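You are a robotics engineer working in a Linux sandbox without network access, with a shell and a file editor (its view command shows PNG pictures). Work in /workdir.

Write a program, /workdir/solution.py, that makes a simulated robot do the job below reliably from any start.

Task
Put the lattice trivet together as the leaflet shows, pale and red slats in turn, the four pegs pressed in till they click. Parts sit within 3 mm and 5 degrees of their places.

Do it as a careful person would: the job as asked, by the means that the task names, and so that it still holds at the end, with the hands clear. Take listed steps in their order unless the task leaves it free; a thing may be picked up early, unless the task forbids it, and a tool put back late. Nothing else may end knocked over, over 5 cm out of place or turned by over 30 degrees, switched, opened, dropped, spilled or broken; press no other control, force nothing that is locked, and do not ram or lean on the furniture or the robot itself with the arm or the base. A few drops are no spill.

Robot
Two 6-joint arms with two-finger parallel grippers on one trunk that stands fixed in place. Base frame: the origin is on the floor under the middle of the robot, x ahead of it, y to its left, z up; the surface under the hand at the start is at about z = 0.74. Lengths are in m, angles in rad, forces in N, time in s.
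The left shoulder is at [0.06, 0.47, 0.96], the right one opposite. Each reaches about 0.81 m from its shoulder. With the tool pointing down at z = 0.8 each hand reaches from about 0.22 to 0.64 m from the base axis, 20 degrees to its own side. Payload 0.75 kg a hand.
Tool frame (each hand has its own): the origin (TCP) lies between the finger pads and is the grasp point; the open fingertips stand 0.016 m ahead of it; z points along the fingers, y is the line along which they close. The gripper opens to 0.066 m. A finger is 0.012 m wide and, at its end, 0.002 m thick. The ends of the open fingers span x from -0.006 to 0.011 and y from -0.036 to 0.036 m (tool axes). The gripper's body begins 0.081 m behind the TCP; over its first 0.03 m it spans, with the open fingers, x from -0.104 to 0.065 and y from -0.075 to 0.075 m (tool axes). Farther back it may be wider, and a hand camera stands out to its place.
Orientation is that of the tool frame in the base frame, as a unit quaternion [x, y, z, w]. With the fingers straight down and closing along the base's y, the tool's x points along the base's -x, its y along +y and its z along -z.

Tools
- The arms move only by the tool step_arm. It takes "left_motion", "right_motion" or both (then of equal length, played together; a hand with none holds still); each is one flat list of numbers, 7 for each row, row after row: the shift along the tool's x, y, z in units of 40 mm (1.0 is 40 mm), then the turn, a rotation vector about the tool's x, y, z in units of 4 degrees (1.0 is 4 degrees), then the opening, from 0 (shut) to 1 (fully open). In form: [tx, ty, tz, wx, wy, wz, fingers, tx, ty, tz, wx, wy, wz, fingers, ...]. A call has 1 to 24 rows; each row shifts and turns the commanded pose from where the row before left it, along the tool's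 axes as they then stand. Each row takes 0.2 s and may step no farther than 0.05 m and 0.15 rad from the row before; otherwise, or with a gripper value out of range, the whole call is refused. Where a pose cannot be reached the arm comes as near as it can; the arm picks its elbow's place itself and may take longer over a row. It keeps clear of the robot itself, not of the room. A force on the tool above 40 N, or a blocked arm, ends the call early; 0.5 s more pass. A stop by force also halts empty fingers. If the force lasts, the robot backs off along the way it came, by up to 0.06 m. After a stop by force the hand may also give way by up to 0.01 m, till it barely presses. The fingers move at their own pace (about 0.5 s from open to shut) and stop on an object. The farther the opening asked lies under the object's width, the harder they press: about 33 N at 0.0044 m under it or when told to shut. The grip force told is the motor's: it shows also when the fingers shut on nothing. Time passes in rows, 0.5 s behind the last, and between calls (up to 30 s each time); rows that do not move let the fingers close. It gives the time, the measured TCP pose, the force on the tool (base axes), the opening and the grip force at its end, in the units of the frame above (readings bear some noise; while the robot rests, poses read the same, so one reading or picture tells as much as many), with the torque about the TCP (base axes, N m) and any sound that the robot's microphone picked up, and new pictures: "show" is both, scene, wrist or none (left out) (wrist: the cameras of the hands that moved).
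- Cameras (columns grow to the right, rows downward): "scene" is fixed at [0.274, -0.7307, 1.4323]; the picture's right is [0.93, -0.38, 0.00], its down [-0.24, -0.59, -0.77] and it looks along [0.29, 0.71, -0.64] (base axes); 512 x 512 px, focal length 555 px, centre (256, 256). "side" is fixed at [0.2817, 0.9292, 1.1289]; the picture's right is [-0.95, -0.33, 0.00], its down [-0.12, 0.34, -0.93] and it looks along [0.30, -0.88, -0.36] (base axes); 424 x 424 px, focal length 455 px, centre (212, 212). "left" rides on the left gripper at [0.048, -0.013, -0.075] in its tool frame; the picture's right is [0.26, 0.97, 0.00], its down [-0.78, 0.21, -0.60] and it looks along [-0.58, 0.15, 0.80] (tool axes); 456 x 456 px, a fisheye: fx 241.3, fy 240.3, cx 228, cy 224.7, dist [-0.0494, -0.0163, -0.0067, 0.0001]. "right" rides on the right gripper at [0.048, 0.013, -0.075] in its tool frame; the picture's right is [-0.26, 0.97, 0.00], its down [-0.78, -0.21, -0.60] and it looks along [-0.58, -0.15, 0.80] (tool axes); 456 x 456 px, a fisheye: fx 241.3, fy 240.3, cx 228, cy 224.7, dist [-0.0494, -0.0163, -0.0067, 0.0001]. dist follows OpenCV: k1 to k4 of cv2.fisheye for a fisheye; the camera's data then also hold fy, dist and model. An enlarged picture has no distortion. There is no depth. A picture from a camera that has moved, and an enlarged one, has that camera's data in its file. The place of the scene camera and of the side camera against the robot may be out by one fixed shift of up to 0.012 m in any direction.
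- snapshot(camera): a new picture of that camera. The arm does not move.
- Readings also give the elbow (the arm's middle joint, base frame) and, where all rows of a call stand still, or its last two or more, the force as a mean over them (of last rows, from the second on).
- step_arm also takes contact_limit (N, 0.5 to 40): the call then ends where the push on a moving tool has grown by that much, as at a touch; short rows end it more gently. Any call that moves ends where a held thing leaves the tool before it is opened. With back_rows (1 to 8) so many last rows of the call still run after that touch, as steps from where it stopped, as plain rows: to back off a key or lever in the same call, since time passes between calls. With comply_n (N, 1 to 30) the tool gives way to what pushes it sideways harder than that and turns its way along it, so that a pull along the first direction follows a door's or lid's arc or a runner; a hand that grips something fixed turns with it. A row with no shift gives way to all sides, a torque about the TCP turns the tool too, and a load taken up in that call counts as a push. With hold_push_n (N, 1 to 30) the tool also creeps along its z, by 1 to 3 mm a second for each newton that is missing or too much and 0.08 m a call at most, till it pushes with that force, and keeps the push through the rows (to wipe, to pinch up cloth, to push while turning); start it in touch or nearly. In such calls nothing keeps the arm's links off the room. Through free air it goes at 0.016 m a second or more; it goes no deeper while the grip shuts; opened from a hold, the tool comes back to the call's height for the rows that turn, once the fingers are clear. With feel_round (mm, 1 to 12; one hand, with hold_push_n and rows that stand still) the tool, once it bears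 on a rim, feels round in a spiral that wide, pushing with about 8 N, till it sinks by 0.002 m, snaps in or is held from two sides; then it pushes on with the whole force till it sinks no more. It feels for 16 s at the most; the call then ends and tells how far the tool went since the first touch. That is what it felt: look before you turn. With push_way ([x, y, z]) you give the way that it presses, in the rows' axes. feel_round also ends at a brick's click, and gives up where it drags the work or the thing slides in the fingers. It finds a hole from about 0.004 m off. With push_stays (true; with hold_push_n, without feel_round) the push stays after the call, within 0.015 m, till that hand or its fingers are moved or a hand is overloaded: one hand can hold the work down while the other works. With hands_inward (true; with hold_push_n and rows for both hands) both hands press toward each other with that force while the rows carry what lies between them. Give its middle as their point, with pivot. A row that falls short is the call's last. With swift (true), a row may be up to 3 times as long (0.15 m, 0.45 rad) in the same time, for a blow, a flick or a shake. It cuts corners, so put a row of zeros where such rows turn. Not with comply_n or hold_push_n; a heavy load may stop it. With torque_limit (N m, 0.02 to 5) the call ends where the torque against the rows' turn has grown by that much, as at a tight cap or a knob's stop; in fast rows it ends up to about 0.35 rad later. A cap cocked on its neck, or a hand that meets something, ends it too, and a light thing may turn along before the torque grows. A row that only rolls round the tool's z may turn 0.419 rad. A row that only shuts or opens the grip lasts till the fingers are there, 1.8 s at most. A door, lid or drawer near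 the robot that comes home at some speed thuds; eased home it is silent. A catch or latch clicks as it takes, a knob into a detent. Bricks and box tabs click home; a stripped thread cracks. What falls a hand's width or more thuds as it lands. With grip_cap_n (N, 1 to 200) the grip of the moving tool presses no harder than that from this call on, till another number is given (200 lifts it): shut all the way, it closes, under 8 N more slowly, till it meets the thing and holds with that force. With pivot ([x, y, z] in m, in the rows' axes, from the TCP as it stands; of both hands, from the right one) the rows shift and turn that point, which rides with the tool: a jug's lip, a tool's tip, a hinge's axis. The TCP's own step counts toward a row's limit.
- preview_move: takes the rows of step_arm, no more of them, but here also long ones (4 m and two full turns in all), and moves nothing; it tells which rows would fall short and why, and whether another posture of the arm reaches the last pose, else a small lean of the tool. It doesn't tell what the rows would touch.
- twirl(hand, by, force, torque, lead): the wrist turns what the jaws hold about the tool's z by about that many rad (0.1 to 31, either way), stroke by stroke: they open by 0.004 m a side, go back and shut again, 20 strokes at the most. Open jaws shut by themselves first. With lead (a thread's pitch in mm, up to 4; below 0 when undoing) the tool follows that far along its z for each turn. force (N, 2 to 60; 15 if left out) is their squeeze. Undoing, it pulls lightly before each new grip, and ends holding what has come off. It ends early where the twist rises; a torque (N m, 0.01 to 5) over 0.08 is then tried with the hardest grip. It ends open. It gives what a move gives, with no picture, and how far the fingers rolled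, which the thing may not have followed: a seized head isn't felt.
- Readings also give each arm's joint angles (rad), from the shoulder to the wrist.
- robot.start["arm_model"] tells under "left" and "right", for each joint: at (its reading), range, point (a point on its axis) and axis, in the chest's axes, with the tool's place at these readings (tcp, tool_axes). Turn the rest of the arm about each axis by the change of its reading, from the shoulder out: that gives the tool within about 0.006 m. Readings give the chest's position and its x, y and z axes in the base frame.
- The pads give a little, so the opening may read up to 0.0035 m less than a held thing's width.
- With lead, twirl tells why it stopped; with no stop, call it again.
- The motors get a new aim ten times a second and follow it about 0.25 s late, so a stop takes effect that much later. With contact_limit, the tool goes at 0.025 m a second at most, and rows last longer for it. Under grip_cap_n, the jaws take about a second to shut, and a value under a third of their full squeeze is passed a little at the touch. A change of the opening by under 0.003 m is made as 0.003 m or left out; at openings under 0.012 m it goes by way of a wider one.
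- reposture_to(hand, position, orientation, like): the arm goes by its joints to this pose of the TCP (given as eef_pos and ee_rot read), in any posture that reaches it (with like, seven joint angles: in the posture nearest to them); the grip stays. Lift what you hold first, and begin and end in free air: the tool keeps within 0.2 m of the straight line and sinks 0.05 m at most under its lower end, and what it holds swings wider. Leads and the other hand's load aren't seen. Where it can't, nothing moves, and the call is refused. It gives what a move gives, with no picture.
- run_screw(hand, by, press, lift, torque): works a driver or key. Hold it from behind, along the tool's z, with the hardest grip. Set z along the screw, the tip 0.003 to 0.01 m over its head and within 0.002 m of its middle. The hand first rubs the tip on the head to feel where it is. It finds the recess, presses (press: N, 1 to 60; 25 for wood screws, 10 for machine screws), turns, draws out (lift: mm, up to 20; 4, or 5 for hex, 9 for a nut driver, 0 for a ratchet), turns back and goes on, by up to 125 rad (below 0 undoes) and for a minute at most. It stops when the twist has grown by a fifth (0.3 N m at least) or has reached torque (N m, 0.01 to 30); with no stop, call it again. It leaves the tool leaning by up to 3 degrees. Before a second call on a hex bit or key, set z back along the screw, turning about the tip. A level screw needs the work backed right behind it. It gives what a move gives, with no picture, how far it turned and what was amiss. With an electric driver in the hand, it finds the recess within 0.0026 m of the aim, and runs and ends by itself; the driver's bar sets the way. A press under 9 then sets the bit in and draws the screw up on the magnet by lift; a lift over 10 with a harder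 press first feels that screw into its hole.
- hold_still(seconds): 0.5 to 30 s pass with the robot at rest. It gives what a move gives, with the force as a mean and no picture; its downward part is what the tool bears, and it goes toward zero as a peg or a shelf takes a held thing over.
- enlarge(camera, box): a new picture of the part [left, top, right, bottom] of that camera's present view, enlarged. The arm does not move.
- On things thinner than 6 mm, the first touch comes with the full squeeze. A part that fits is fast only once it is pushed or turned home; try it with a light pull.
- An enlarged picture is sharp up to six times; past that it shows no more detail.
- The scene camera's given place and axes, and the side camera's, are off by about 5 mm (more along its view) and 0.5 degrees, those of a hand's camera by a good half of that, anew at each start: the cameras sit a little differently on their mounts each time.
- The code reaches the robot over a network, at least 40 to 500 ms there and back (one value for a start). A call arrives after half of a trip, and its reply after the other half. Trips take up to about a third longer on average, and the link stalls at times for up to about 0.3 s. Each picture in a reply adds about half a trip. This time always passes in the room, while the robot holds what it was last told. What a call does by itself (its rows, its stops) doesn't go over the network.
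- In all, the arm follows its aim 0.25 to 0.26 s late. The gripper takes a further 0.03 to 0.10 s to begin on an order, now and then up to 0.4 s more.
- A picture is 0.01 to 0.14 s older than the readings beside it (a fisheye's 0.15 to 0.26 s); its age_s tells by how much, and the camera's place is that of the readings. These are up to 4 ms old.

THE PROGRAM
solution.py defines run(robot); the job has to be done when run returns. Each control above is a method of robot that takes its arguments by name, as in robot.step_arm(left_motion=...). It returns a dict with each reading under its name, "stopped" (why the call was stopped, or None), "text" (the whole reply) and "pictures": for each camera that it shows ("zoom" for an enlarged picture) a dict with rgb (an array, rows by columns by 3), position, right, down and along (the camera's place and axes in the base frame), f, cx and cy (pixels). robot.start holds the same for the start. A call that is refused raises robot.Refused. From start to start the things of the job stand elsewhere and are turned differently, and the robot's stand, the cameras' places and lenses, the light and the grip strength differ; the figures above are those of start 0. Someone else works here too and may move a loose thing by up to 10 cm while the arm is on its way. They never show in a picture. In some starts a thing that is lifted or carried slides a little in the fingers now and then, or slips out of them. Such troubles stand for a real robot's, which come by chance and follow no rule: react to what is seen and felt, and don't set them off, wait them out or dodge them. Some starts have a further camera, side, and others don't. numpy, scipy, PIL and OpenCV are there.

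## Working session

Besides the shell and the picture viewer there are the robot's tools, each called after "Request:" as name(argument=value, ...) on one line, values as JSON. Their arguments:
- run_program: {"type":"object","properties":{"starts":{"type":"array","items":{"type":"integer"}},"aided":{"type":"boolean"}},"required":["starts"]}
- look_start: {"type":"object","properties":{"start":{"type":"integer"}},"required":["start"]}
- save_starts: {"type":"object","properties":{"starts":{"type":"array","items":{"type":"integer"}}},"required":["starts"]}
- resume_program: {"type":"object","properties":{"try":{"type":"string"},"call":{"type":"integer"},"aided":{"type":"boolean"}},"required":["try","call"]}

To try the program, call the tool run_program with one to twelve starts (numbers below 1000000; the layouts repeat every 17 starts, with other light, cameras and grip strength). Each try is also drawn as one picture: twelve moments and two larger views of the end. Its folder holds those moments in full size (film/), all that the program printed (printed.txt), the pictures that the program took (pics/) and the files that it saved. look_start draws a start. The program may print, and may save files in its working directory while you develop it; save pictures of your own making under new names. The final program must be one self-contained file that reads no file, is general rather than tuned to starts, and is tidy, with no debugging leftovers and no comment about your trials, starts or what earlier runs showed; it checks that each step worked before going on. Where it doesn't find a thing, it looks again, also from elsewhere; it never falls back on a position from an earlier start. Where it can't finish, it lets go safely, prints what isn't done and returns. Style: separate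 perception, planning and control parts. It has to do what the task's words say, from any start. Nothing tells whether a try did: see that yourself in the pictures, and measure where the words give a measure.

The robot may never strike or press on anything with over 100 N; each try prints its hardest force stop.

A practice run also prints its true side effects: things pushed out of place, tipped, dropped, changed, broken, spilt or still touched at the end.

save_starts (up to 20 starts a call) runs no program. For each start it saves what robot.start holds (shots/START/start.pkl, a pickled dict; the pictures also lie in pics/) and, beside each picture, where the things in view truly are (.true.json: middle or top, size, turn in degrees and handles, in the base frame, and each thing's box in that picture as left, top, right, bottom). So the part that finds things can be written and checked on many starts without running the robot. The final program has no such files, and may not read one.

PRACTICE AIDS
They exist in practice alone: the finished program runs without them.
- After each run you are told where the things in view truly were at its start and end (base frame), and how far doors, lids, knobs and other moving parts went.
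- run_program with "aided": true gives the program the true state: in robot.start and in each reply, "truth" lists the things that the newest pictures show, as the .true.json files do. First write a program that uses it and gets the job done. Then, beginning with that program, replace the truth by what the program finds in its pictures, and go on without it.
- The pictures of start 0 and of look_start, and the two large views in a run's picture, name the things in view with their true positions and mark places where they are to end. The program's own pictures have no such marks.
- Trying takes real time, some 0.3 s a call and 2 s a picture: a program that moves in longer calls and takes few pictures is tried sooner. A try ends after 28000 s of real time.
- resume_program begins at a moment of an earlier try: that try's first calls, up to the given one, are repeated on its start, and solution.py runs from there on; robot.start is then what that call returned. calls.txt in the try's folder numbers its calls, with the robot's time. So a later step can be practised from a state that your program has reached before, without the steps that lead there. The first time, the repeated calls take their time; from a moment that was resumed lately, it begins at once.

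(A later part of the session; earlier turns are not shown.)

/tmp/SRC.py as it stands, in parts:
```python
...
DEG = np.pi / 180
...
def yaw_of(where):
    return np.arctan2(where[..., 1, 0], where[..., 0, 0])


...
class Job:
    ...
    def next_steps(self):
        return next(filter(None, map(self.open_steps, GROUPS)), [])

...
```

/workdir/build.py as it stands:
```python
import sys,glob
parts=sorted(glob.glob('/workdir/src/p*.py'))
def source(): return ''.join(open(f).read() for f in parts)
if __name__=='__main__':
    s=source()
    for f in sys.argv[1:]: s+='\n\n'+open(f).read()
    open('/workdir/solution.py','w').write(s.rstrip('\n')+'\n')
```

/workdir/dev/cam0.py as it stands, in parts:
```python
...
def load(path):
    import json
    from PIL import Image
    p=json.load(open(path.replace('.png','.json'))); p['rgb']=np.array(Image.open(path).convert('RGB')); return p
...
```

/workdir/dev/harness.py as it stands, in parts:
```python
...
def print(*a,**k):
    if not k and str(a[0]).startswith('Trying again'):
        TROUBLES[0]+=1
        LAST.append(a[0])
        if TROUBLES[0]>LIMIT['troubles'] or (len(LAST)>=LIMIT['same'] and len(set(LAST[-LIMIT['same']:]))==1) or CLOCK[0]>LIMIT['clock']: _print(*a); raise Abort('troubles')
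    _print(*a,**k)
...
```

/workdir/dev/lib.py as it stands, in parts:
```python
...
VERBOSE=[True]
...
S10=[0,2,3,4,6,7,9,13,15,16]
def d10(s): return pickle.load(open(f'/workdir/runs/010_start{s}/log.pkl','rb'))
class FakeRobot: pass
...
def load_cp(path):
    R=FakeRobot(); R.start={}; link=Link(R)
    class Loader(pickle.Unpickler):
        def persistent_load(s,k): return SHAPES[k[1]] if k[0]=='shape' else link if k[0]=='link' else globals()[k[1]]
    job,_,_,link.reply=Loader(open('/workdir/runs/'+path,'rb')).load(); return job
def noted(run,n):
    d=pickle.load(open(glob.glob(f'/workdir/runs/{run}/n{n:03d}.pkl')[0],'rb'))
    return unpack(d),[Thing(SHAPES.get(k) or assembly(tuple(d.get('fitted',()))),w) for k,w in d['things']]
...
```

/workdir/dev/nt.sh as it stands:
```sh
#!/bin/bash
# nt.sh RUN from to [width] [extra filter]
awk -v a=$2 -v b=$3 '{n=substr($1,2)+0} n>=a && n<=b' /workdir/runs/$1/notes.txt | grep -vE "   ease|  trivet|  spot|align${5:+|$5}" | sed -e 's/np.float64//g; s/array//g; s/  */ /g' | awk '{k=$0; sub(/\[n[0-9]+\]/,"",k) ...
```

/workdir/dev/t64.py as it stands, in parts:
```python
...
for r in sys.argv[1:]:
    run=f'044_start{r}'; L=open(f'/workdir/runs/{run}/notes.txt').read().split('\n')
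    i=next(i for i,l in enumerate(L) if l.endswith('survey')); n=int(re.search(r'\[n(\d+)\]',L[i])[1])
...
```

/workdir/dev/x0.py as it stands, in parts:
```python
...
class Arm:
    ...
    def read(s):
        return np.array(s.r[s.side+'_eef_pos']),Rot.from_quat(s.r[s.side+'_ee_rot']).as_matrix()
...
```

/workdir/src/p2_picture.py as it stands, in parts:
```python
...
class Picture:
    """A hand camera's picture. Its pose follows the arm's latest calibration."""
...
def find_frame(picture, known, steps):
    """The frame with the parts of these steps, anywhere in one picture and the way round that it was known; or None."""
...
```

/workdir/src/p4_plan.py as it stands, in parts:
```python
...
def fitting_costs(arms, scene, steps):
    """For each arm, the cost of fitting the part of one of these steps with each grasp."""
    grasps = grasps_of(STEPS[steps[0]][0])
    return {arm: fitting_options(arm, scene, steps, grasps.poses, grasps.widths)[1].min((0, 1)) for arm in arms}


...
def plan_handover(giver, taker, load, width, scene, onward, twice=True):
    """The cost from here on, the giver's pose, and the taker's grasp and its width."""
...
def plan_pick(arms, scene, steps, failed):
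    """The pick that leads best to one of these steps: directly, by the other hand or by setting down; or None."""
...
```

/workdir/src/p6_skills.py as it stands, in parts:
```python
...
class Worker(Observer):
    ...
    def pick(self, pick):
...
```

```bash
cd /workdir && sed -n 1,330p src/p4_plan.py
```

```text
# =============================================================================
# Planning: clearance, routes and views
# =============================================================================

EASY_STRETCH, FULL_STRETCH = 0.555, 0.594
DOWN = spin(Y, np.pi)


@functools.lru_cache(None)
def hand_at(millimetres):
    return Hand(millimetres * MM)


def hand_for(gap):
    return hand_at(round(gap / MM))


def hand_clearance(tools, gap, things, **options):
    hand = hand_for(gap)
    return clearance(apply(tools, hand.points), things, hand.margins, **options)


def strain(arm, tools):
    """How hard it is for the arm to take up tool poses; infinite where it can't."""
    costs = np.full(tools.shape[:-2], np.inf)
    able = arm.kinematics.reaches(tools, FULL_STRETCH)
    joints = arm.kinematics.joints(tools[able])
    room = np.minimum(joints - JOINT_LOW, JOINT_HIGH - joints).min(-1)
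    stretch = (arm.kinematics.stretch(tools[able]) - EASY_STRETCH) / (FULL_STRETCH - EASY_STRETCH)
    costs[able] = 2 * np.maximum(stretch, 0) ** 2 + 4 * np.maximum(0.25 - room, 0) + 0.1 * np.abs(joints[:, 3])
    return costs


def plan_route(arm, goal, things):
    """Joint postures that lead to a goal with the hand and its load clear of the things."""
    start, best = arm.joints, (-np.inf, None)
    for lift in (0, 0.1, 0.2, 0.35, 0.5):
        raised = np.array([0, -lift, 0, 0, 0, 0])
        path = np.array([start, start + raised, goal + raised, goal])
        tools = arm.kinematics.tool(np.vstack([np.linspace(a, b, n) for a, b, n in zip(path, path[1:], (5, 40, 5))]))
        room = hand_clearance(tools, arm.gap, things)
        if arm.load:
            room = np.minimum(room, clearance(apply(tools @ arm.load.pose, arm.load.shape.points), things))
        spare = (room - min(0.018, room[0] - MM, room[-1] - MM)).min()
        best = max(best, (spare, path[1:] if lift else path[-1:]), key=lambda option: option[0])
        if spare >= 0:
            break
    if best[0] < -0.01:
        raise Trouble("no free way for the arm")
    return best[1]


def plan_view(arm, points, things, distance, side=Z, screens=()):
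    """Joints from which the hand camera sees the points past the screens, as nearly as it can from one side."""
    centre = points.mean(0)
    yaw, lean, heading, aim = combinations(np.arange(18) * 20, (0, 15, 30, 45), np.arange(8) * 45, (5, 20, 35))
    turns = spin(Z, heading * DEG) @ spin(Y, lean * DEG) @ spin(Z, yaw * DEG) @ DOWN
    tools = shift(centre) @ turns @ shift(-arm.mount[:3, 3] - distance * turn(np.outer(-aim * DEG, Y)) @ Z)
    costs = strain(arm, tools)
    tools, costs = tools[costs < 2], costs[costs < 2]
    cameras, joints = tools @ arm.mount, arm.kinematics.joints(tools)
    free = arm.lens.open_pixels(arm.mount, FULL_OPENING, 6).astype(np.uint8)
    if len(tools):
        hidden = 1 - sample(free, arm.lens.project(apply(inverse(cameras), points)), cv2.INTER_NEAREST).mean(1)
        askew = np.arccos(np.clip(unit(cameras[:, :3, 3] - centre) @ side, -1, 1))
        for screen in screens:
            back, grown = inverse(screen.pose), screen.shape.boxes + np.array([[-0.004], [0.004]])
            hidden += first_hit(apply(back, centre[None])[0], apply(back, cameras[:, :3, 3]), grown) < 1
        costs = 0.3 * costs + 4 * hidden + askew + 0.03 * np.abs(joints - arm.joints).sum(1)
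    for batch in np.array_split(np.argsort(costs), 10):
        clear = batch[hand_clearance(tools[batch], FULL_OPENING, things) >= 0.02]
        if len(clear):
            return joints[clear[0]]
    return None


def view_side(bearing, slant):
    """The direction from what is looked at to the camera."""
    return turn(bearing * Z) @ turn(slant * Y) @ Z


def rest_posture(arm):
    sign = arm.kinematics.sign
    return arm.kinematics.joints(flat_pose(0.34, -sign * 0.54, 1.0, -sign * 0.25) @ DOWN)


# =============================================================================
# Planning: grasps
# =============================================================================

LENGTHWISE_COST, LENGTHWISE_WIDTH = 3.0, 0.029


class Grasps:
    """Tool poses in a shape's frame, the widths between the pads, and how poor each grasp is."""

    def __init__(self, families):
        self.poses = np.vstack([family[0] for family in families])
        self.widths, self.costs = [np.hstack([np.broadcast_to(family[i], len(family[0])) for family in families])
                                   for i in (1, 2)]


def pinch(lean, behind):
    """The tool pointing down at a lean, with the origin this far behind its fingertips."""
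    return spin(Y, lean) @ DOWN @ shift(np.multiply.outer(behind, Z) - FINGERTIP)


def pinch_top(offset, top, depth, lean):
    """The tool leaning along x, with its lowest corner this deep under the top."""
    height = top - depth + 0.006 * np.cos(lean) + FINGERTIP_HALF_WIDTH * np.abs(np.sin(lean))
    return flat_pose(offset, 0, height, 0) @ pinch(lean, 0.006)


def peg_grasps():
    """Across the head or the shaft; or from end to end where it lies."""
    lean, behind, on_shaft = combinations(np.arange(-180, 180, 6) * DEG, np.array([3, 5, 7]) * MM, (0, 1))
    poses = flat_pose(0, 0, -0.020 * on_shaft, 0) @ pinch(lean, behind)
    sound = (on_shaft == 0) | (np.abs(lean) > 55 * DEG)
    across = poses[sound], np.where(on_shaft, 0.008, 0.018)[sound], (150 * (0.007 - behind) + 0.3 * on_shaft)[sound]
    way, lean = combinations((-1, 1), np.arange(-54, 55, 12) * DEG)
    poses = shift(-0.013 * Z) @ spin(Y, -PEG_LYING) @ spin(Z, way * np.pi / 2) @ pinch(lean, 0 * lean)
    return [across, (poses, PEG.size[2], LENGTHWISE_COST)]


def bar_grasps(shape):
    """Across a bar from any of its faces."""
    face, lean, offset = combinations(np.arange(2 if shape is END_BAR else 4), np.arange(-48, 49, 6) * DEG, shape.teeth)
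    height, width = shape.size[2 - face % 2], shape.size[1 + face % 2]
    poses = spin(X, face * np.pi / 2) @ pinch_top(offset, height / 2, np.minimum(height - 0.0025, 0.013), lean)
    return [(poses, width, 1.2 * lean ** 2 + 5 * (offset / shape.size[0]) ** 2)]


def tooth_grasps(shape):
    """With the fingertips in two notches of a bar that lies on its side."""
    tooth, lean, flip = combinations(shape.teeth[1:-1], np.arange(0, 43, 6) * DEG, (0, np.pi))
    poses = pinch_top(0, 0.006, 0.009, lean) @ shift(FINGERTIP) @ spin(Z, flip) @ shift(-FINGERTIP)
    fingers = apply(poses, finger_corners(0, np.linspace(0.016, 0, 9)).reshape(-1, 3))
    inmost = np.where(fingers[..., 2] < 0.007, fingers[..., 0], np.inf).min(1)
    lying = pose(np.c_[shape.way * Z, shape.way * X, Y], np.outer(tooth, X))
    poses = lying @ shift(np.outer(shape.notch_floor + MM - inmost, X)) @ poses
    return [(poses, shape.tooth_width, LENGTHWISE_COST + 1.2 * lean ** 2 + 5 * np.abs(tooth))]


@functools.lru_cache(None)
def grasps_of(shape):
    if shape is PEG:
        return Grasps(peg_grasps())
    return Grasps(bar_grasps(shape) + ([] if shape is END_BAR else tooth_grasps(shape)))


def grasp_costs(arm, tools, widths, things, play, tight_cost=np.inf):
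    """The cost of tool poses at which the fingers stand this far open on each side; tight ones may brush things."""
    costs = np.where(tools[..., 2, 2] < -0.45, strain(arm, tools), np.inf)
    for width in np.unique(widths):
        able = np.isfinite(costs) & (widths == width)
        room = hand_clearance(tools[able], width + 2 * play, things, enough=0.005)
        costs[able] += np.select([room > 0.001, room > -0.001], [100 * (0.005 - room), tight_cost - 500 * room], np.inf)
    return costs


# =============================================================================
# Planning: from where a part lies to its place
# =============================================================================

PICK_PLAY, RELEASE_PLAY, HANDOVER_PLAY = 0.003, 0.002, 0.006
HANDOVER_COST, SLIDE_COST, TIGHT_COST, SET_DOWN_COST = 2.5, 2.5, 6.0, 9.0
STANDING_BONUS = 2.0
MEETING_SPOT, MEETING_FLOOR = np.array([0.36, 0, 0.92]), 0.815


def release_place(scene, step):
    """Where the hand lets go of a step's part: pegs are pressed the last of their way."""
    shape, place = STEPS[step]
    return scene.frame.pose @ shift(0.009 * Z * (shape is PEG)) @ place


def fitting_options(arm, scene, steps, poses, widths):
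    """For each step and way round: the part's pose, and the cost of each grasp there."""
    places = np.array([release_place(scene, step) @ STEPS[step][0].symmetries for step in steps])
    costs = grasp_costs(arm, places[:, :, None] @ poses, widths, scene.things(), RELEASE_PLAY)
    return places, costs + hides_tip(arm, poses) * (STEPS[steps[0]][0] is PEG)


def fitting_costs(arms, scene, steps):
    """For each arm, the cost of fitting the part of one of these steps with each grasp."""
    grasps = grasps_of(STEPS[steps[0]][0])
    return {arm: fitting_options(arm, scene, steps, grasps.poses, grasps.widths)[1].min((0, 1)) for arm in arms}


def plan_fitting(arm, scene, steps):
    """The cost, the step and the pose for the part in the hand."""
    places, costs = fitting_options(arm, scene, steps, inverse(arm.load.pose)[None], arm.gap)
    best = np.unravel_index(np.argmin(costs), costs.shape)[:2]
    return costs.min(), steps[best[0]], places[best]


class Entry:
    """How a held runner or slat is worked down into a place. Lengths are in mm: along it, across it and up.

    A runner goes in with its near end first, is drawn back against that slot's end, and then lowers its far end.
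    """

    RUNNER_PITCH, NEAR_END_IN = 2.2 * DEG, 17.5
    ZIGZAG = np.array([(0, 0), (1, 1), (-1, -1), (1, -1), (-1, 1), (0, 0)])
    ROUND = np.array([(0, 1), (0, -1), (1, 0), (0.7, 0.7), (-0.7, 0.7), (-1, 0), (-0.7, -0.7), (0.7, -0.7), (0, 0)])

    def __init__(self, arm, place):
        self.runner = arm.load.shape is RUNNER
        self.basis = place @ spin(Z, np.pi * ((inverse(place) @ shift(arm.kinematics.shoulder))[0, 3] > 0))
        self.grasp = inverse(self.basis) @ place @ inverse(arm.load.pose)
        self.top = 29 if self.runner else 20

    def height(self, tool):
        return (inverse(self.basis) @ tool @ inverse(self.grasp))[2, 3] / MM

    def tools(self, offsets, heights):
        along, across = np.transpose(offsets) * MM
        heights = np.broadcast_to(heights, along.shape)
        places = flat_pose(along, across, heights * MM, 0)
        if self.runner and heights[0] > self.NEAR_END_IN:
            places = shift(2.5 * MM * X) @ places
        elif self.runner:
            places = flat_pose(along / 2 - 3 * MM, across / 2, heights * MM, across / RUNNER.size[0])
        return self.basis @ places @ spin(Y, -self.RUNNER_PITCH * self.runner * np.clip(heights / 10, 0, 1)) @ self.grasp

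    def above(self, rise):
        return self.tools([(0, 0)], self.top + rise)[0]

    def descent(self, height):
        """Tool poses that go on down from a height."""
        floor = 14 if self.runner and height > self.NEAR_END_IN else -2
        return self.tools(self.ZIGZAG * self.runner, np.linspace(height, max(height - 7, floor), len(self.ZIGZAG)))

    def shake(self, height, sway):
        """Tool poses that move the part about where it hangs."""
        return self.tools(sway * self.ROUND, height)


def plan_probes(scene, step):
    """Where to feel for a peg's hole around its place; a bar with one peg in it only swings about that."""
    if scene.pegs_in(BAR_OF[step]):
        return np.outer([0, 2.6, -2.6, 5.2, -5.2, 1.3, -1.3], scene.frame.pose[:3, 0]) * MM
    return np.vstack([0 * X, turn(np.outer([0, 2, 4, 1, 3, 5], 60 * DEG * Z)) @ X * 2.8 * MM])


def hides_tip(arm, grasps):
    """Whether a peg's head hides its tip from the camera of the hand that holds it."""
    eyes = (grasps @ arm.mount)[..., :3, 3]
    return norm(eyes[..., :2]) < 0.52 * eyes[..., 2]


def plan_lookouts(helper, arm, spot, things):
    """Postures in which a helper sees what an arm holds over a spot; two for a peg whose tip that arm can't see."""
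    home, across = unit((helper.kinematics.shoulder - spot) * [1, 1, 0]), unit(arm.tool[:3, 1] * [1, 1, 0])
    blind = arm.load.shape is PEG and hides_tip(arm, inverse(arm.load.pose))
    region, postures = square(spot, max(0.05, 0.4 * arm.load.shape.size[0])), []
    for side in turn(np.outer([-0.7, 0.7], Z)) @ home if blind else [across * np.sign(across @ home)]:
        views = (plan_view(helper, region, things + arm.bulk, distance, unit(side + 0.6 * Z), arm.bulk[:2])
                 for distance in (0.26, 0.36, 0.46))
        postures += itertools.islice((joints for joints in views if joints is not None), 1)
    return postures


def plan_upright(tool, peg, tips):
    """Tool poses that stand a peg, now at a pose in the tool at another, upright with its tip at these spots."""
    tilt = np.cross(peg[:3, 2], Z)
    return shift(tips) @ pose(turn(tilt * (norm(tilt) > 1.5 * DEG))) @ shift(-tip_of(peg)) @ tool


def plan_touch(arms, spots, things):
    """The arm, and its poses in which the shut fingertips lie on these spots in turn; or None."""
    heading, lean, roll = combinations(np.arange(24) * 15 * DEG, np.arange(0, 56, 5) * DEG, np.arange(12) * 30 * DEG)
    touches = spin(Z, heading) @ spin(Y, lean) @ DOWN @ spin(Z, roll) @ shift(-FINGERTIP)
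    tips = apply(touches, finger_corners(0, FINGERTIP[2:]).reshape(-1, 3))
    tools = shift(spots[:, None] - np.outer(tips[..., 2].min(1), Z)) @ touches
    options = []
    for arm in arms:
        costs = strain(arm, tools).max(0) + 2 * lean ** 2 + 0.02 * np.abs(arm.kinematics.joints(tools[0]) - arm.joints).sum(1)
        best = np.argsort(costs)[:600]
        clear = np.minimum(*[hand_clearance(shift(rise * Z) @ tools[:, best], gap, things).min(0)
                             for rise, gap in ((0, 0), (0.04, FULL_OPENING))]) > 0.004
        options += [(costs[i], arm, tools[:, i]) for i in best[clear][:1] if np.isfinite(costs[i])]
    return min(options, key=lambda option: option[0])[1:] if options else None


def plan_press(arms, scene, step):
    """The arm, and the pose in the frame's frame, in which its shut fingertips lie on a seated peg."""
    top = apply(scene.frame.pose @ STEPS[step][1], np.array([PEG.bounds[1, 2] * Z]))
    touch = plan_touch(arms, top, [thing for thing in scene.things() if norm(thing.position - top[0]) > 0.02])
    if not touch:
        raise Trouble("no way to press the peg")
    return touch[0], inverse(scene.frame.pose) @ touch[1][0]


def stays_high(tools):
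    """Whether the hand's body keeps well over the trivet at tool poses, and when drawn back from them."""
    corners = np.vstack([box_points(box, 1) for box in Hand.BODY])
    lowest = (tools[..., 2, :3] @ corners.T).min(-1) + tools[..., 2, 3]
    return lowest - 0.06 * np.maximum(tools[..., 2, 2], 0) > MEETING_FLOOR


def meeting_tools(arm):
    """Poses in which an arm can hold a part out to the other one."""
    heading, lean, roll = combinations(np.arange(-60, 61, 20), np.arange(15, 91, 15), np.arange(18) * 20)
    turns = spin(Z, (heading + 90 * arm.kinematics.sign) * DEG) @ spin(Y, -lean * DEG) @ DOWN @ spin(Z, roll * DEG)
    tools = np.vstack([shift(MEETING_SPOT + rise * Z) @ turns for rise in (-0.03, 0.04)])
    costs = strain(arm, tools) + 3 * (tools[:, 2, 3] - MEETING_SPOT[2])
    able = (costs < 0.6) & stays_high(tools)
    return tools[able], costs[able]


def plan_handover(giver, taker, load, width, scene, onward, twice=True):
    """The cost from here on, the giver's pose, and the taker's grasp and its width."""
    shape, grasps = load.shape, grasps_of(load.shape)
    takes = (shape.symmetries[::1 + (shape is PEG), None] @ grasps.poses).reshape(-1, 4, 4)
    kinds = np.arange(len(takes)) % len(grasps.poses)
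    later = np.minimum(onward[taker], onward[giver].min() + HANDOVER_COST if twice else np.inf)
    costs = (grasps.costs + later)[kinds]
    costs[((load.pose @ takes)[:, 2, 2] > 0.3) | (np.maximum(width, grasps.widths[kinds]) > LENGTHWISE_WIDTH)] = np.inf
    for gap in np.unique(grasps.widths):
        able = np.isfinite(costs) & (grasps.widths[kinds] == gap)
        room = hand_clearance(load.pose @ takes[able], gap + 2 * HANDOVER_PLAY, [Thing(hand_for(width + 0.01), pose())],
                              enough=0.012, floor=-np.inf)
        costs[able] += np.where(room > 0.003, 60 * (0.012 - room), np.inf)
    best = np.argsort(costs)[:min(150, np.isfinite(costs).sum())]
    gives, efforts = meeting_tools(giver)
    things = scene.things()
    clear = np.minimum(hand_clearance(gives, width, things), clearance(apply(gives @ load.pose, shape.points), things))
    gives, efforts = gives[clear > 0.018], efforts[clear > 0.018]
    tools = (gives @ load.pose)[:, None] @ takes[best]
```

```bash
cd /workdir && sed -n 330,600p src/p4_plan.py; grep -n "locate" runs/045_start36/notes.txt | head -30; ls runs/045_start36 | grep cp_
```

```text
    tools = (gives @ load.pose)[:, None] @ takes[best]
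    facing = (taker.kinematics.sign * tools[..., 1, 2] > 0.25) & stays_high(tools)
    totals = np.where(facing, costs[best] + efforts[:, None], np.inf)
    totals[facing] += np.maximum(strain(taker, tools[facing]), strain(taker, tools[facing] @ shift(-0.06 * Z)))
    for _ in range(min(8, totals.size)):
        give, take = np.unravel_index(np.argmin(totals), totals.shape)
        cost, kind = totals[give, take], kinds[best[take]]
        if not np.isfinite(cost):
            break
        if hand_clearance(tools[give, take][None], FULL_OPENING, things)[0] < 0.015:
            totals[give, take] = np.inf
            continue
        if later[kind] < onward[taker][kind]:
            held = Thing(shape, inverse(takes[best[take]]))
            cost += plan_handover(taker, giver, held, grasps.widths[kind], scene, onward, False)[0] - later[kind]
        if np.isfinite(cost):
            return cost + HANDOVER_COST, gives[give], takes[best[take]], grasps.widths[kind]
        totals[:, kinds[best] == kind] = np.inf
    return np.inf, None, None, None


class Pick:
    """An arm's grasp of a part. The part squares up to the hold as the fingers shut from their span."""

    def __init__(self, arm, part, kind, approach, span, cost):
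        grasps = grasps_of(part.shape)
        self.arm, self.part, self.kind, self.approach, self.span, self.cost = arm, part, kind, approach, span, cost
        self.load, self.width = Thing(part.shape, inverse(grasps.poses[kind])), grasps.widths[kind]

    @property
    def tool(self):
        return self.part.pose @ self.approach


def crowding(tools, spans, things):
    """The cost of having things close beside the fingertips, whatever lies under them."""
    tips = finger_corners(0, np.array([0.016, 0.008])).reshape(-1, 3)
    points = tips + np.sign(tips[:, 1] + np.repeat([1e-6, -1e-6], 8))[:, None] * Y * (spans[:, None, None] / 2 + PICK_PLAY)
    return 200 * (0.007 - clearance(apply(tools, points) + 0.005 * Z, things, enough=0.007, floor=-np.inf)) if len(tools) else 0


def picks_of(arm, part, things):
    """The best way to take a part with each of its grasps; askew ones are for parts far away."""
    shape, grasps = part.shape, grasps_of(part.shape)
    sunk = ground(part.points, [thing for thing in things if thing.shape is BOARD]) - part.points[:, 2]
    where = shift(sunk[sunk < 0.005].max(initial=0) * Z) @ part.pose
    slants = [(roll, 0) for roll in ((0,) if shape is PEG else (0, -8, 8, -16, 16, -24, 24))]
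    if norm((part.position - arm.kinematics.shoulder)[:2]) > EASY_STRETCH:
        slants += [(0, way * skew) for skew in (14, 28, 40, 54, 68)[:5 if shape is PEG else 3] for way in (-1, 1)]
    picks = {}
    for roll, skew in np.array(slants) * DEG:
        squared = where @ spin(X, roll) @ shape.symmetries[:, None] @ grasps.poses
        pads = shift((squared @ shift(FINGERTIP - 0.005 * Z))[..., :3, 3])
        swing = pads @ spin(Z, skew) @ inverse(pads)
        tools = swing @ squared
        spans = np.minimum(grasps.widths / np.cos(skew) + 0.025 * np.abs(np.tan(skew)), FULL_OPENING - 2 * PICK_PLAY)
        costs = grasp_costs(arm, tools, spans, things, PICK_PLAY, TIGHT_COST) + grasps.costs
        costs += 12 * abs(roll) + 4 * abs(skew) + 4 * tools[..., 2, 1] ** 2
        if abs(skew) > (30 * DEG if shape is PEG else 0):
            reach = np.abs(grasps.poses[:, :3] @ np.r_[FINGERTIP, 1])[:, 0] + grasps.widths / 2 * np.abs(np.tan(skew))
            costs[:, (grasps.widths > LENGTHWISE_WIDTH) | (reach > shape.size[0] / 2 - 0.007) & (shape is not PEG)] = np.inf
        able = np.isfinite(costs)
        costs[able] += crowding(tools[able], np.broadcast_to(spans, costs.shape)[able], things)
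        if skew and able.any():
            swept = apply(swing[able] @ where, shape.points)
            costs[able] += 2 * (clearance(swept, [thing for thing in things if thing.shape is not BOARD], floor=0) < 0.002)
        for kind in np.flatnonzero(able.any(0)):
            way = np.argmin(costs[:, kind])
            if kind not in picks or costs[way, kind] < picks[kind].cost:
                picks[kind] = Pick(arm, part, kind, inverse(where) @ tools[way, kind], spans[kind], costs[way, kind])
    return list(picks.values())


def stands(part):
    """Whether a part is an upright peg; that can be gripped in few ways, and is best used while many holes are free."""
    return part.shape is PEG and part.pose[2, 2] > 0.9


def plan_pick(arms, scene, steps, failed):
    """The pick that leads best to one of these steps: directly, by the other hand or by setting down; or None."""
    shape, onward = STEPS[steps[0]][0], fitting_costs(arms, scene, steps)
    picks = [pick for arm in arms for part in scene.loose if part.shape is shape
             for pick in picks_of(arm, part, scene.things(without=part))]
    if not picks:
        return None
    for pick, tool in itertools.product(picks, failed):
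        miss = inverse(tool) @ pick.tool
        if norm(miss[:3, 3]) < 0.02:
            pick.cost += 1 * (shape is not PEG) + 1.5 * (min(abs(miss[1, 1]), miss[2, 2]) > 0.95)
    totals = {pick: pick.cost + min(onward[pick.arm][pick.kind] - STANDING_BONUS * stands(pick.part), SET_DOWN_COST)
              for pick in picks}
    tried = set()
    for pick in sorted(picks, key=lambda pick: pick.cost):
        hold = inverse(pick.load.pose)
        family = (pick.arm, pick.width, tuple(np.round(hold[:3, 2] * 1.5)), round(hold[0, 3] / 0.03))
        if pick.cost + HANDOVER_COST + 0.3 < min(totals.values()) and family not in tried and len(tried) < 8:
            tried.add(family)
            taker = arms[pick.arm is arms[0]]
            later = plan_handover(pick.arm, taker, pick.load, pick.width, scene, onward)[0]
            totals[pick] = min(totals[pick], pick.cost + later)
    return min(totals, key=totals.get)


def plan_slide(arms, scene, part, cost):
    """An arm and its poses that press on a part and slide it to where it costs less to grip; or None."""
    things, (bottom, top) = scene.things(without=part), part.extent[:, 2]
    obstacles = [thing for thing in things if thing.extent[1, 2] > bottom + 0.004]
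    slides = np.arange(9)[:, None] * 0.01 * (turn(np.outer(yaw_of(part.pose) + np.arange(24) * 15 * DEG, Z)) @ X)[:, None]
    room = clearance(part.points + slides[..., None, :], obstacles, enough=0.025, floor=0)
    free = np.logical_and.accumulate(room > min(room[0, 0], 0.004) - 5e-4, 1) & (np.arange(9) > 1)
    slides, room = slides[free], room[free]
    away = np.min([norm(part.position + slides - arm.kinematics.shoulder) for arm in arms], 0)
    plans = []
    for slide in slides[np.argsort(10 * np.maximum(away, 0.55) - 80 * room + 4 * norm(slides))[:12]]:
        picks = [pick.cost for arm in arms for pick in picks_of(arm, Thing(part.shape, shift(slide) @ part.pose), things)]
        plans.append((min(picks, default=20) + 0.1 * len(plans), slide))
    plans = sorted((plan for plan in plans if plan[0] + SLIDE_COST < cost), key=lambda plan: plan[0])
    for (_, slide), share in itertools.product(plans[:4], (0.15, -0.15, 0.4, -0.4)):
        spot = np.r_[apply(part.pose, np.array([share * part.shape.size[0] * X]))[0, :2], top]
        touch = plan_touch(arms, spot + np.outer(np.linspace(0, 1, 4), slide + 0.004 * unit(slide)), things)
        if touch:
            return touch
    return None


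def plan_set_down(arm, scene):
    """A tool pose that lays the load on a free and level spot in easy reach."""
    shape, sign = arm.load.shape, arm.kinematics.sign
    rests = [spin(X, np.arange(4) * np.pi / 2)]
    if shape is PEG:
        rests = [spin(Y, tilt) @ shape.symmetries for tilt in (PEG_LYING, 65 * DEG, 50 * DEG)]
    tools = [min(rest @ inverse(arm.load.pose), key=lambda tool: tool[2, 2] + abs(tool[2, 1])) for rest in rests]
    tool = next((tool for tool in tools if tool[2, 2] < -0.6 and abs(tool[2, 1]) < 0.3), DOWN @ shift(-arm.load.position))
    points = apply(tool @ arm.load.pose, shape.points)
    x, y, yaw = combinations(np.arange(0.24, 0.61, 0.02), -sign * np.arange(0, 0.5, 0.02), np.arange(24) * 15 * DEG)
    under = apply(flat_pose(x, y, 0, yaw), box_points([points.min(0) * [1, 1, 0], points.max(0) * [1, 1, 0]], 0.02))
    room = room_at(room_map(scene.table, [thing for thing in scene.things() if thing.shape is not BOARD]), as_complex(under))
    heights = ground(under, scene.fixtures)
    free = (room.min(1) > 0.012) & (np.ptp(heights, axis=1) < MM)
    lowest = min(points[:, 2].min() - 0.0015, hand_clearance(tool[None], arm.gap + 0.008, [], floor=0)[0] - 0.0015)
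    tools = flat_pose(x, y, heights[:, 0] - lowest, yaw)[free] @ tool
    away = as_complex(tools[:, :3, 3] - arm.kinematics.shoulder)
    costs = grasp_costs(arm, tools, arm.gap, scene.things(), 0) + 15 * np.maximum(0.07 - room[free].min(1), 0)
    costs += 3 * np.abs(np.abs(away) - 0.42) + 0.5 * np.abs(np.sin(yaw[free] - np.angle(away)))
    if not np.isfinite(costs).any():
        raise Trouble(f"no room to set the {shape.name} down")
    return tools[np.argmin(costs)]


# =============================================================================
# Planning: dragging the frame into both arms' reach
# =============================================================================
# Places on the table are complex numbers here, headings complex numbers of length one.

STROKE_STEP, STROKE_COST = 0.012, 0.6
FRICTION_RADIUS = 0.13
WALL_GRIPS = np.array([complex(x, y) for x in np.linspace(-0.1, 0.1, 7) for y in (-0.080, 0.080)])


def as_complex(points):
    return points[..., 0] + 1j * points[..., 1]


def lean_strain(arm, spots, axes, leans):
    """A quick guess of the cost to work at spots with the hand leaning along axes."""
    home = as_complex(arm.kinematics.shoulder) - spots
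    along = np.abs(home if axes is None else (home * axes.conj()).real)
    costs = []
    for lean in np.array(leans) * DEG:
        back, drop = HAND * np.sin(lean), HAND * (1 - np.cos(lean))
        stretch = np.sqrt(np.abs(home) ** 2 - 2 * back * along + back ** 2 + drop ** 2)
        over = np.maximum(stretch - EASY_STRETCH, 0) / (FULL_STRETCH - EASY_STRETCH)
        costs.append(2 * over * np.minimum(over, 1) + 1.2 * lean ** 2)
    return np.min(costs, 0)


def awkwardness(arms, spots, headings, steps):
    """How hard these steps are with the frame at these spots and headings."""
    total = 0
    for shape, place in steps:
        axes, leans = (None, (0, 25, 42)) if shape is PEG else (headings * as_complex(place[:3, 0]), (6, 20, 34))
        places = spots + headings * as_complex(place[:3, 3])
        costs = [lean_strain(arm, places, axes, leans) for arm in arms]
        by_hand = {"runner": (0, 1.5), "end bar": (0, 0), "peg": (0, 0)}.get(shape.name, (1.5, 0))
        total = total + np.minimum(costs[0] + by_hand[0], costs[1] + by_hand[1])
        total = total + 15 * np.maximum(TRUNK.extent[1, 0] + 0.075 - places.real, 0) * (shape is PEG)
    return total


def room_map(table, things):
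    """How far each cell of the map lies from the things and the table's edge."""
    return cv2.distanceTransform(np.uint8(table & ~footprints(things)), cv2.DIST_L2, 5) * MAP_CELL


def room_at(room, spots):
    cells = (spots - complex(*MAP_CORNER)) / MAP_CELL + (0.5 + 0.5j)
    return room[np.clip(cells.real.astype(int), 0, MAP_SHAPE[0] - 1), np.clip(cells.imag.astype(int), 0, MAP_SHAPE[1] - 1)]


def strokes_from(arms, spot, heading, room):
    """Every straight pull at the frame's wall that is free: its grip, its way and its effort."""
    outline = np.unique(as_complex(box_points(FRAME.bounds, 0.02)))
    outline = outline[(np.abs(outline.real) > 0.144) | (np.abs(outline.imag) > 0.084)]
    least = min(0.008, room_at(room, spot + heading * outline).min())
    grips, pulls = combinations(WALL_GRIPS, STROKE_STEP * np.exp(1j * np.arange(24) * 15 * DEG))
    headings = np.full((len(grips), 1), heading)
    for _ in range(16):
        swing = ((headings[:, -1] * grips).conj() * pulls).imag / (FRICTION_RADIUS ** 2 + np.abs(grips) ** 2)
        headings = np.c_[headings, headings[:, -1] * np.exp(1j * swing)]
    hands = (spot + heading * grips)[:, None] + np.outer(pulls, np.arange(17))
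    spots = hands - headings * grips[:, None]
    efforts = np.min([np.maximum.accumulate(lean_strain(arm, hands, headings, (0, 15, 30)), 1) for arm in arms], 0)
    gaps = room_at(room, spots[..., None] + headings[..., None] * outline).min(-1)
    free = np.logical_and.accumulate((gaps >= least) & (efforts < 1.6), 1)
    stroke, length = np.nonzero(free[:, 2:])
    length += 2
    efforts = 0.3 * efforts[stroke, length] + 40 * np.maximum(0.02 - gaps[stroke, length], 0) ** 1.2
    ways = [(grips[i], spots[i, :n + 1], headings[i, :n + 1]) for i, n in zip(stroke, length)]
    return ways, spots[stroke, length], headings[stroke, length], efforts


def plan_drags(arms, place, steps, room):
    """Series of up to three strokes with what they cost, best first; one is to leave the frame be."""
    spot, heading = as_complex(place[:3, 3]), as_complex(place[:3, 0])
    plans = [(awkwardness(arms, np.array([spot]), np.array([heading]), steps)[0], [])]
    beam = [(0, [], spot, heading)]
    for _ in range(3):
        grown = {}
        for spent, strokes, spot, heading in beam:
            ways, spots, headings, efforts = strokes_from(arms, spot, heading, room)
            costs = spent + STROKE_COST + efforts + awkwardness(arms, spots, headings, steps)
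            for i in np.argsort(costs)[:400]:
                cell = (np.round(spots[i] / 0.02), round(np.angle(headings[i] ** 2) / (16 * DEG)))
                if costs[i] < grown.get(cell, [np.inf])[0]:
                    grown[cell] = (costs[i], spent + STROKE_COST + efforts[i], strokes + [ways[i]], spots[i], headings[i])
        best = sorted(grown.values(), key=lambda entry: entry[0])[:24]
        plans += [(entry[0], entry[2]) for entry in best]
        beam = [entry[1:] for entry in best]
    return sorted(plans, key=lambda plan: plan[0])


def stroke_places(stroke):
    _, spots, headings = stroke
    return flat_pose(spots.real, spots.imag, TABLE + FRAME_HEIGHT, np.angle(headings))


def plan_stroke(arms, stroke, scene):
    """The arm and its tool poses for a stroke, or None."""
    places, grip = stroke_places(stroke), stroke[0]
    flips, leans = combinations((0, np.pi), np.arange(-36, 37, 6) * DEG)
    grasps = flat_pose(grip.real, grip.imag, 0, flips) @ pinch_top(0, 0, 0.015, leans)
    tools = places @ grasps[:, None]
    options = []
    for arm in arms:
        costs = grasp_costs(arm, tools, 0.010, scene.things(without=scene.frame, fitted=False), 0.003).max(1)
        costs += grasp_costs(arm, tools[:, 0], 0.010, scene.things(), 0.003) + leans ** 2
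        costs[np.ptp(arm.kinematics.joints(tools), axis=1).max(1) > 2.5] = np.inf
        options.append((costs.min(), arm, tools[np.argmin(costs)]))
    cost, arm, tools = min(options, key=lambda option: option[0])
    return (arm, tools) if np.isfinite(cost) else None
1:#6 [n001] locate None
2:#10 [n002] locate None
3:#13 [n003] locate (array([474.7,  95.7, 722.1]), np.float64(6.400847096912428), np.float64(0.8548596461437592))
6:#86 [n016] locate (array([504.2,  62.2, 764.9]), np.float64(11.794206662890655), np.float64(0.7904111266298655))
30:#159 [n039] locate (array([474.6,  33.5, 784.3]), np.float64(11.518613101995482), np.float64(0.48338643254214214))
110:#259 [n067] locate (array([523.4, 254.7, 781.1]), np.float64(-1.0816279095890813), np.float64(0.5147547866386312))
172:#398 [n105] locate (array([504.1,  62.3, 764.7]), np.float64(11.835214039138044), np.float64(0.8103456792467731))
182:#421 [n109] locate (array([347.2, -13.2, 800.9]), np.float64(-14.694378224997546), np.float64(0.30801790337663454))
235:#550 [n140] locate (array([373. ,  -3. , 764.9]), np.float64(-15.043451648619985), np.float64(0.8409756140827017))
380:#765 [n196] locate (array([371.9,  -2.2, 765.2]), np.float64(-14.954388465402417), np.float64(0.7445363514501913))
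390:#816 [n213] locate (array([371.5,  -1. , 764.9]), np.float64(-15.11486583576592), np.float64(0.7908668947640412))
400:#869 [n230] locate None
401:#869 [n231] locate (array([455.2, -23.7, 765.1]), np.float64(-15.219768932399237), np.float64(0.5469515725236282))
414:#886 [n236] locate (array([373.9,  -1.4, 764.7]), np.float64(-15.687729427719667), np.float64(0.5439875665879468))
423:#948 [n253] locate (array([372.7,  -1.2, 765.7]), np.float64(-15.506689015798761), np.float64(0.5864016686366541))
645:#1262 [n343] locate (array([373.8,  -1. , 765.7]), np.float64(-16.326283884963363), np.float64(0.5078718023352777))
cp_1014.pkl
cp_1022.pkl
cp_1051.pkl
cp_1058.pkl
cp_1079.pkl
cp_1085.pkl
cp_1138.pkl
cp_1180.pkl
cp_1262.pkl
cp_179.pkl
cp_243.pkl
cp_279.pkl
cp_316.pkl
cp_344.pkl
cp_444.pkl
cp_481.pkl
cp_488.pkl
cp_497.pkl
cp_550.pkl
cp_590.pkl
cp_599.pkl
cp_649.pkl
cp_656.pkl
cp_682.pkl
cp_690.pkl
cp_719.pkl
cp_726.pkl
cp_778.pkl
cp_829.pkl
cp_948.pkl
cp_981.pkl
cp_988.pkl
```

```bash
cd /workdir/dev && cat > t73.py <<'E'
from lib import *
import re
VERBOSE[0]=False
def cp(run,call):
    fs=[f for f in glob.glob('/workdir/runs/'+run+'/cp_*')]
    k=lambda f:int(f.split('_')[-1][:-4])
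    ok=[f for f in fs if k(f)<=call]
    return load_cp(run+'/'+(max(ok,key=k) if ok else min(fs,key=k)).split('/')[-1]), bool(ok)
for run in sys.argv[1:]:
    for l in open(f'/workdir/runs/{run}/notes.txt'):
        m=re.match(r'#(\d+) \[n(\d+)\] locate (.*)',l)
        if not m: continue
        call,n=int(m[1]),int(m[2])
        d=pickle.load(open(f'/workdir/runs/{run}/n{n:03d}.pkl','rb')); p,th=noted(run,n)
        job,ok=cp(run,call)
        known=job.scene.frame if n>4 else None
        if n<=4: p=Picture(p.arm,p.data,False)
        t=time.time(); f=find_frame(p,known,d['fitted'])
        print(run,call,n,d['fitted'],'old',re.sub('np.float64|array','',m[3])[:70],'| new',f and (f.position*1000,round(yaw_of(f.pose)/DEG,1),round(f.match,2)),round(time.time()-t,1),flush=True)
E
(timeout 500 python3 t73.py 045_start36 045_start44 > /tmp/a.txt 2>&1 &) ; cat > t74.py <<'E'
from lib import *
VERBOSE[0]=False
import re
for run in sys.argv[1:]:
    N=open(f'/workdir/runs/{run}/notes.txt').read().split('\n')
    for i,l in enumerate(N):
        m=re.match(r'#(\d+)  == checkpoint \[(.*)\]',l)
        if not m: continue
        nxt=[]
        for x in N[i+1:]:
            if '== checkpoint' in x: break
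            nxt.append(x)
        pk=[x for x in nxt if ' PICK ' in x]; ho=[x for x in nxt if ' handover ' in x]
        if not pk or not ho: continue
        job=load_cp(f'{run}/cp_{m[1]}.pkl'); steps=job.next_steps()
        t=time.time(); pick=plan_pick(job.arms,job.scene,steps,job.failed_picks); t1=time.time()-t
        if not pick: print(run,m[1],'no pick'); continue
        onward=fitting_costs(job.arms,job.scene,steps); taker=job.arms[pick.arm is job.arms[0]]
        c,give,take,w=plan_handover(pick.arm,taker,pick.load,pick.width,job.scene,onward)
        print(run,m[1],pick.part.shape.name,pick.arm.side,round(pick.cost,1),'direct',round(onward[pick.arm][pick.kind],1),'ho',round(c,1),w,round(t1,1),'| old',pk[0].split(']')[1].split()[0],[h.split('handover')[1] for h in ho],flush=True)
E
timeout 500 python3 t74.py 045_start36 045_start44 045_start40 045_start46 045_start34 045_start35 2>&1 | tail -70; cat /tmp/a.txt
```

```text
045_start36 599 runner left 0.2 direct inf ho 2.6 0.012 0.5 | old 0.181 [' 2.639 0.012']
045_start44 569 peg left 1.0 direct 0.4 ho 5.5 0.008 1.4 | old 0.959 [' 5.598 0.008', ' 2.705 0.018']
045_start44 664 peg left 1.3 direct inf ho 2.8 0.018 1.9 | old 1.477 [' 2.790 0.018']
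045_start40 213 runner left 1.1 direct inf ho 2.6 0.012 0.4 | old 1.133 [' 2.579 0.012']
045_start40 576 peg left 0.3 direct inf ho 3.0 0.018 3.0 | old 0.283 [' 3.083 0.018']
045_start40 778 peg left 3.3 direct inf ho inf None 0.3 | old 3.037 [' inf None']
045_start46 464 end bar left 0.3 direct 0.3 ho 3.6 0.028 0.3 | old 0.278 [' 3.622 0.028', ' 3.286 0.028']
045_start46 686 peg left 1.1 direct inf ho 3.0 0.018 2.8 | old 1.388 [' 3.025 0.018']
045_start46 771 peg left 1.1 direct inf ho 3.0 0.018 0.9 | old 1.007 [' inf None']
045_start35 735 peg left 0.4 direct inf ho 3.0 0.018 2.0 | old 0.566 [' 3.077 0.018']
045_start36 6 1 [] old None | new None 1.3
045_start36 10 2 [] old None | new None 1.8
045_start36 13 3 [] old (([474.7,  95.7, 722.1]), (6.400847096912428), (0.8548596461437592)) | new (array([474.74,  95.71, 722.09]), np.float64(6.4), np.float64(0.85)) 1.5
045_start36 86 16 [] old (([504.2,  62.2, 764.9]), (11.794206662890655), (0.7904111266298655)) | new (array([504.19,  62.16, 764.95]), np.float64(11.8), np.float64(0.79)) 1.6
045_start36 159 39 [] old (([474.6,  33.5, 784.3]), (11.518613101995482), (0.48338643254214214)) | new (array([474.55,  33.53, 784.27]), np.float64(11.5), np.float64(0.48)) 1.6
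045_start36 259 67 [] old (([523.4, 254.7, 781.1]), (-1.0816279095890813), (0.5147547866386312)) | new (array([523.36, 254.71, 781.14]), np.float64(-1.1), np.float64(0.51)) 1.8
045_start36 398 105 [] old (([504.1,  62.3, 764.7]), (11.835214039138044), (0.8103456792467731)) | new (array([504.05,  62.35, 764.73]), np.float64(11.8), np.float64(0.81)) 1.1
045_start36 421 109 [] old (([347.2, -13.2, 800.9]), (-14.694378224997546), (0.30801790337663454) | new (array([489.97, 228.56, 795.95]), np.float64(-3.4), np.float64(0.47)) 1.7
045_start36 550 140 [2] old (([373. ,  -3. , 764.9]), (-15.043451648619985), (0.8409756140827017)) | new (array([373.04,  -3.  , 764.95]), np.float64(-15.0), np.float64(0.84)) 1.6
045_start36 765 196 [0, 1, 2, 3, 4] old (([371.9,  -2.2, 765.2]), (-14.954388465402417), (0.7445363514501913)) | new (array([371.91,  -2.22, 765.3 ]), np.float64(-14.9), np.float64(0.74)) 2.4
045_start36 816 213 [0, 1, 2, 3, 4] old (([371.5,  -1. , 764.9]), (-15.11486583576592), (0.7908668947640412)) | new (array([371.52,  -1.01, 764.87]), np.float64(-15.1), np.float64(0.79)) 2.5
```

```bash
sleep 45; cat /tmp/a.txt | tail -n +12; cd /workdir; dev/nt.sh 045_start36 1 440 200 | head -70
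```

```text
045_start36 869 230 [0, 1, 2, 3, 4] old None | new (array([371.49,  -3.  , 764.83]), np.float64(-15.1), np.float64(0.71)) 2.7
045_start36 869 231 [0, 1, 2, 3, 4] old (([455.2, -23.7, 765.1]), (-15.219768932399237), (0.5469515725236282)) | new (array([372.14,  -1.42, 765.78]), np.float64(-15.2), np.float64(0.75)) 2.2
045_start36 886 236 [0, 1, 2, 3, 4] old (([373.9,  -1.4, 764.7]), (-15.687729427719667), (0.5439875665879468)) | new (array([373.91,  -1.39, 764.73]), np.float64(-15.7), np.float64(0.54)) 12.1
045_start36 948 253 [0, 1, 2, 3, 4] old (([372.7,  -1.2, 765.7]), (-15.506689015798761), (0.5864016686366541)) | new (array([372.66,  -1.2 , 765.65]), np.float64(-15.5), np.float64(0.59)) 11.3
045_start36 1262 343 [0, 1, 2, 3, 4, 5, 6, 7, 8] old (([373.8,  -1. , 765.7]), (-16.326283884963363), (0.5078718023352777)) | new (array([373.86,  -0.97, 765.79]), np.float64(-16.3), np.float64(0.51)) 24.1
045_start44 6 1 [] old (([500.8, -23.8, 777. ]), (17.239301869010895), (0.8125692359053074)) | new (array([500.78, -23.76, 776.97]), np.float64(17.2), np.float64(0.81)) 1.0
045_start44 76 14 [] old (([498. ,   5.8, 764.8]), (17.93380375388403), (0.8235028887679223)) | new (array([498.02,   5.78, 764.83]), np.float64(17.9), np.float64(0.82)) 1.1
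045_start44 91 16 [] old (([381.9, -13.9, 765.5]), (-14.007439536368341), (0.7834847524779166)) | new (array([381.94, -13.9 , 765.46]), np.float64(-14.0), np.float64(0.78)) 1.2
#6 [n001] locate None
#10 [n002] locate None
#13 [n003] locate (([474.7, 95.7, 722.1]), (6.400847096912428), (0.8548596461437592))
#47 calibrated [9 9 9 9 9 9 9 0 9] [0, 0, 0, 0, 0, 0, 0, 0, 0] [504.8 61.5 765. ] 11.894
#86 [n015] survey
#86 [n016] locate (([504.2, 62.2, 764.9]), (11.794206662890655), (0.7904111266298655))
#86 found [('run', 562, 295, 760, 0, 0.66), ('run', 541, 329, 761, 0, 0.61), ('red', 572, -197, 763, 0, 0.77), ('red', 531, -239, 763, 2, 0.64), ('end', 625, 381, 755, 1, 0.67), ('end', 695, -292, 754
#93 [n017] search [483.6 229.5 760. ] 0.045 [('runner', ([485., 230., 758.]), 0, 0.9, 0.61)]
#101 [n019] search [ 457.2 -345.2 760. ] 0.045 []
#109 [n021] search [ 396.2 -285.9 760. ] 0.045 []
#115 [n023] search [ 225.8 -148.4 760. ] 0.045 []
#122 [n025] search [622.5 132.7 760. ] 0.045 []
#159 [n038] survey
#159 [n039] locate (([474.6, 33.5, 784.3]), (11.518613101995482), (0.48338643254214214))
#159 found [('run', 562, 295, 760, 0, 0.66), ('run', 541, 329, 761, 0, 0.61), ('red', 572, -197, 763, 0, 0.77), ('red', 531, -239, 763, 2, 0.64), ('end', 625, 381, 755, 1, 0.67), ('end', 695, -292, 75
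#166 [n040] search [ 396.1 -286.6 760. ] 0.045 []
#172 [n042] search [ 230.4 -104.7 760. ] 0.045 []
#179 [n044] search [ 398.4 -233.9 760. ] 0.045 [('pale slat', ([ 485., -228., 765.]), 0, 0.75, 0.67)]
#179 drags 2.084 1 False
#179 == checkpoint [0, 1, 2] clock 387 cpu 187
#179 PICK runner left [562.3 295.4 760.5] 0.044 0.012 0.012 0.187 [-19. -0. 13.]
#183 [n046] pick runner 0.786 0.584 0.813 [ 6. -4.7 -0.9 0.6 -0.3 0.2]
#183 turned 0.459 0.349
#186 close_on [-4.4 9.3 5.9 1. 0.5 1.2] None
#187 gap 0.011
#189 [n047] load 0.530 0.387 [-21.2 4.2 -7.2 0.2 -0.3 -2.3] 0.011
#189 fit runner 2 0.092 left 2.972
#192 [n048] load 0.492 0.379 [-4.8 1.6 3.3 -0.1 -0. 0. ] 0.011
#192 [n049] frame 0.424 0.315 [-3. 7.1 16.6 4.8 12.9 0.4]
#195 [n050] sight 0.452 0.662 [ -1.4 -11.7 0.6 -0.4 1.1 1.8]
#202 stage 0 22.028 [ 1.5 -37.4 -2.4 2.4 1.5 22. ] [-6.6 6.6 -0.2]
#204 stage 0 13.321 [ 0.2 -35.9 -0.8 2.7 0.5 13.3] [-6.1 6.7 0.7]
#206 stage 0 5.566 [ 0.6 -24.4 1.7 -3.7 1.7 5.6] [-5.8 5.7 0.5]
#207 stage 0 0.703 [-2. -0.9 2.8 -3.2 0.6 0.7] [-6.8 5.1 3.9]
#209 [n052] sight 0.493 0.710 [ 2. -2.8 6. 0.9 -1.4 -8.8]
#209 down 9.052 10.153 [-4.1 -0.7 9.6]
#212 [n054] sight 0.504 0.686 [-15.4 32.6 -0.9 -0.9 -0.1 4.2]
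#216 stage 0 18.693 [ 9.5 -40.8 -4.4 2.1 2.8 18.7] [-6.1 6.4 1.2]
#218 stage 0 11.610 [ 0.4 -36.7 -0.6 1.5 1.2 11.6] [-1.2 0.6 3.3]
#220 stage 0 3.916 [ -3.1 -16.8 8.6 -2.8 1.1 3.9] [-5.4 5.9 3.2]
#222 stage 0 0.997 [-2.3 0.7 5.3 -2.4 -0.4 1. ] [-3.8 4.5 5.7]
#224 [n056] sight 0.491 0.628 [-8.6 94.3 4.2 7.8 -0.6 -4.9]
#224 down -7.530 18.067 [-10.8 0.5 5.3]
#227 [n058] sight 0.426 0.648 [-35.7 -4. 5.4 1.5 -0.8 -2.2]
#229 [n060] load 0.341 0.300 [-7.8 17.3 -1.2 0.3 0. 0.4] 0.011
#229 fit runner 0 inf left 9.709
#229 TROUBLE the runner does not go into its place 
#234 reply ['stopped in row 7 (left hand): touch']
#243 [n061] search [259.8 80.2 760. ] 0.050 [('runner', ([265., 68., 745.]), 1, 0.56, 0.58)]
#243 boards []
#243 drags 7.352 1 False
#243 == checkpoint [0, 1, 2] clock 534 cpu 206
#243 PICK runner left [485.2 229.8 758.5] 0.051 0.012 0.012 5.885 [-19.2 -0. 11.2]
#246 [n063] pick runner 0.844 0.655 0.701 [ 3.3 -1.9 -2.4 -0.1 0.3 1.6]
#246 turned 0.553 0.402
#249 close_on [-2.1 -2.5 2.5 0.9 -0.7 -0.3] None
#250 gap 0.011
#252 [n064] load 0.647 0.412 [-1.7 -5. -3.8 -0.6 0.2 -0.8] 0.011
#252 fit runner 2 0.001 left 6.611
#255 [n065] load 0.615 0.410 [-0.4 2.3 1.3 -0.1 -0. -0.1] 0.011
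#255 [n066] frame 0.402 0.366 [-7.3 2.9 -8.7 2.6 1. 1. ]
#259 [n067] locate (([523.4, 254.7, 781.1]), (-1.0816279095890813), (0.5147547866386312))
#259 TROUBLE the frame has been moved 
#273 [n068] search [319.5 141.2 760. ] 0.050 []
#273 boards []
#279 [n070] search [319.5 141.2 760. ] 0.140 [('runner', ([321., 141., 748.]), 2, 0.62, 0.68)]
#279 drags 2.653 2 False
#279 == checkpoint [0, 1, 2] clock 616 cpu 228
#279 PICK runner left [265.1 68.4 745. ] 0.043 0.012 0.012 1.731 [24. -0. 13.]
#282 [n072] pick runner 0.310 0.783 0.696 [-25.3 3.2 -8.1 1.3 2.1 2.8]
```

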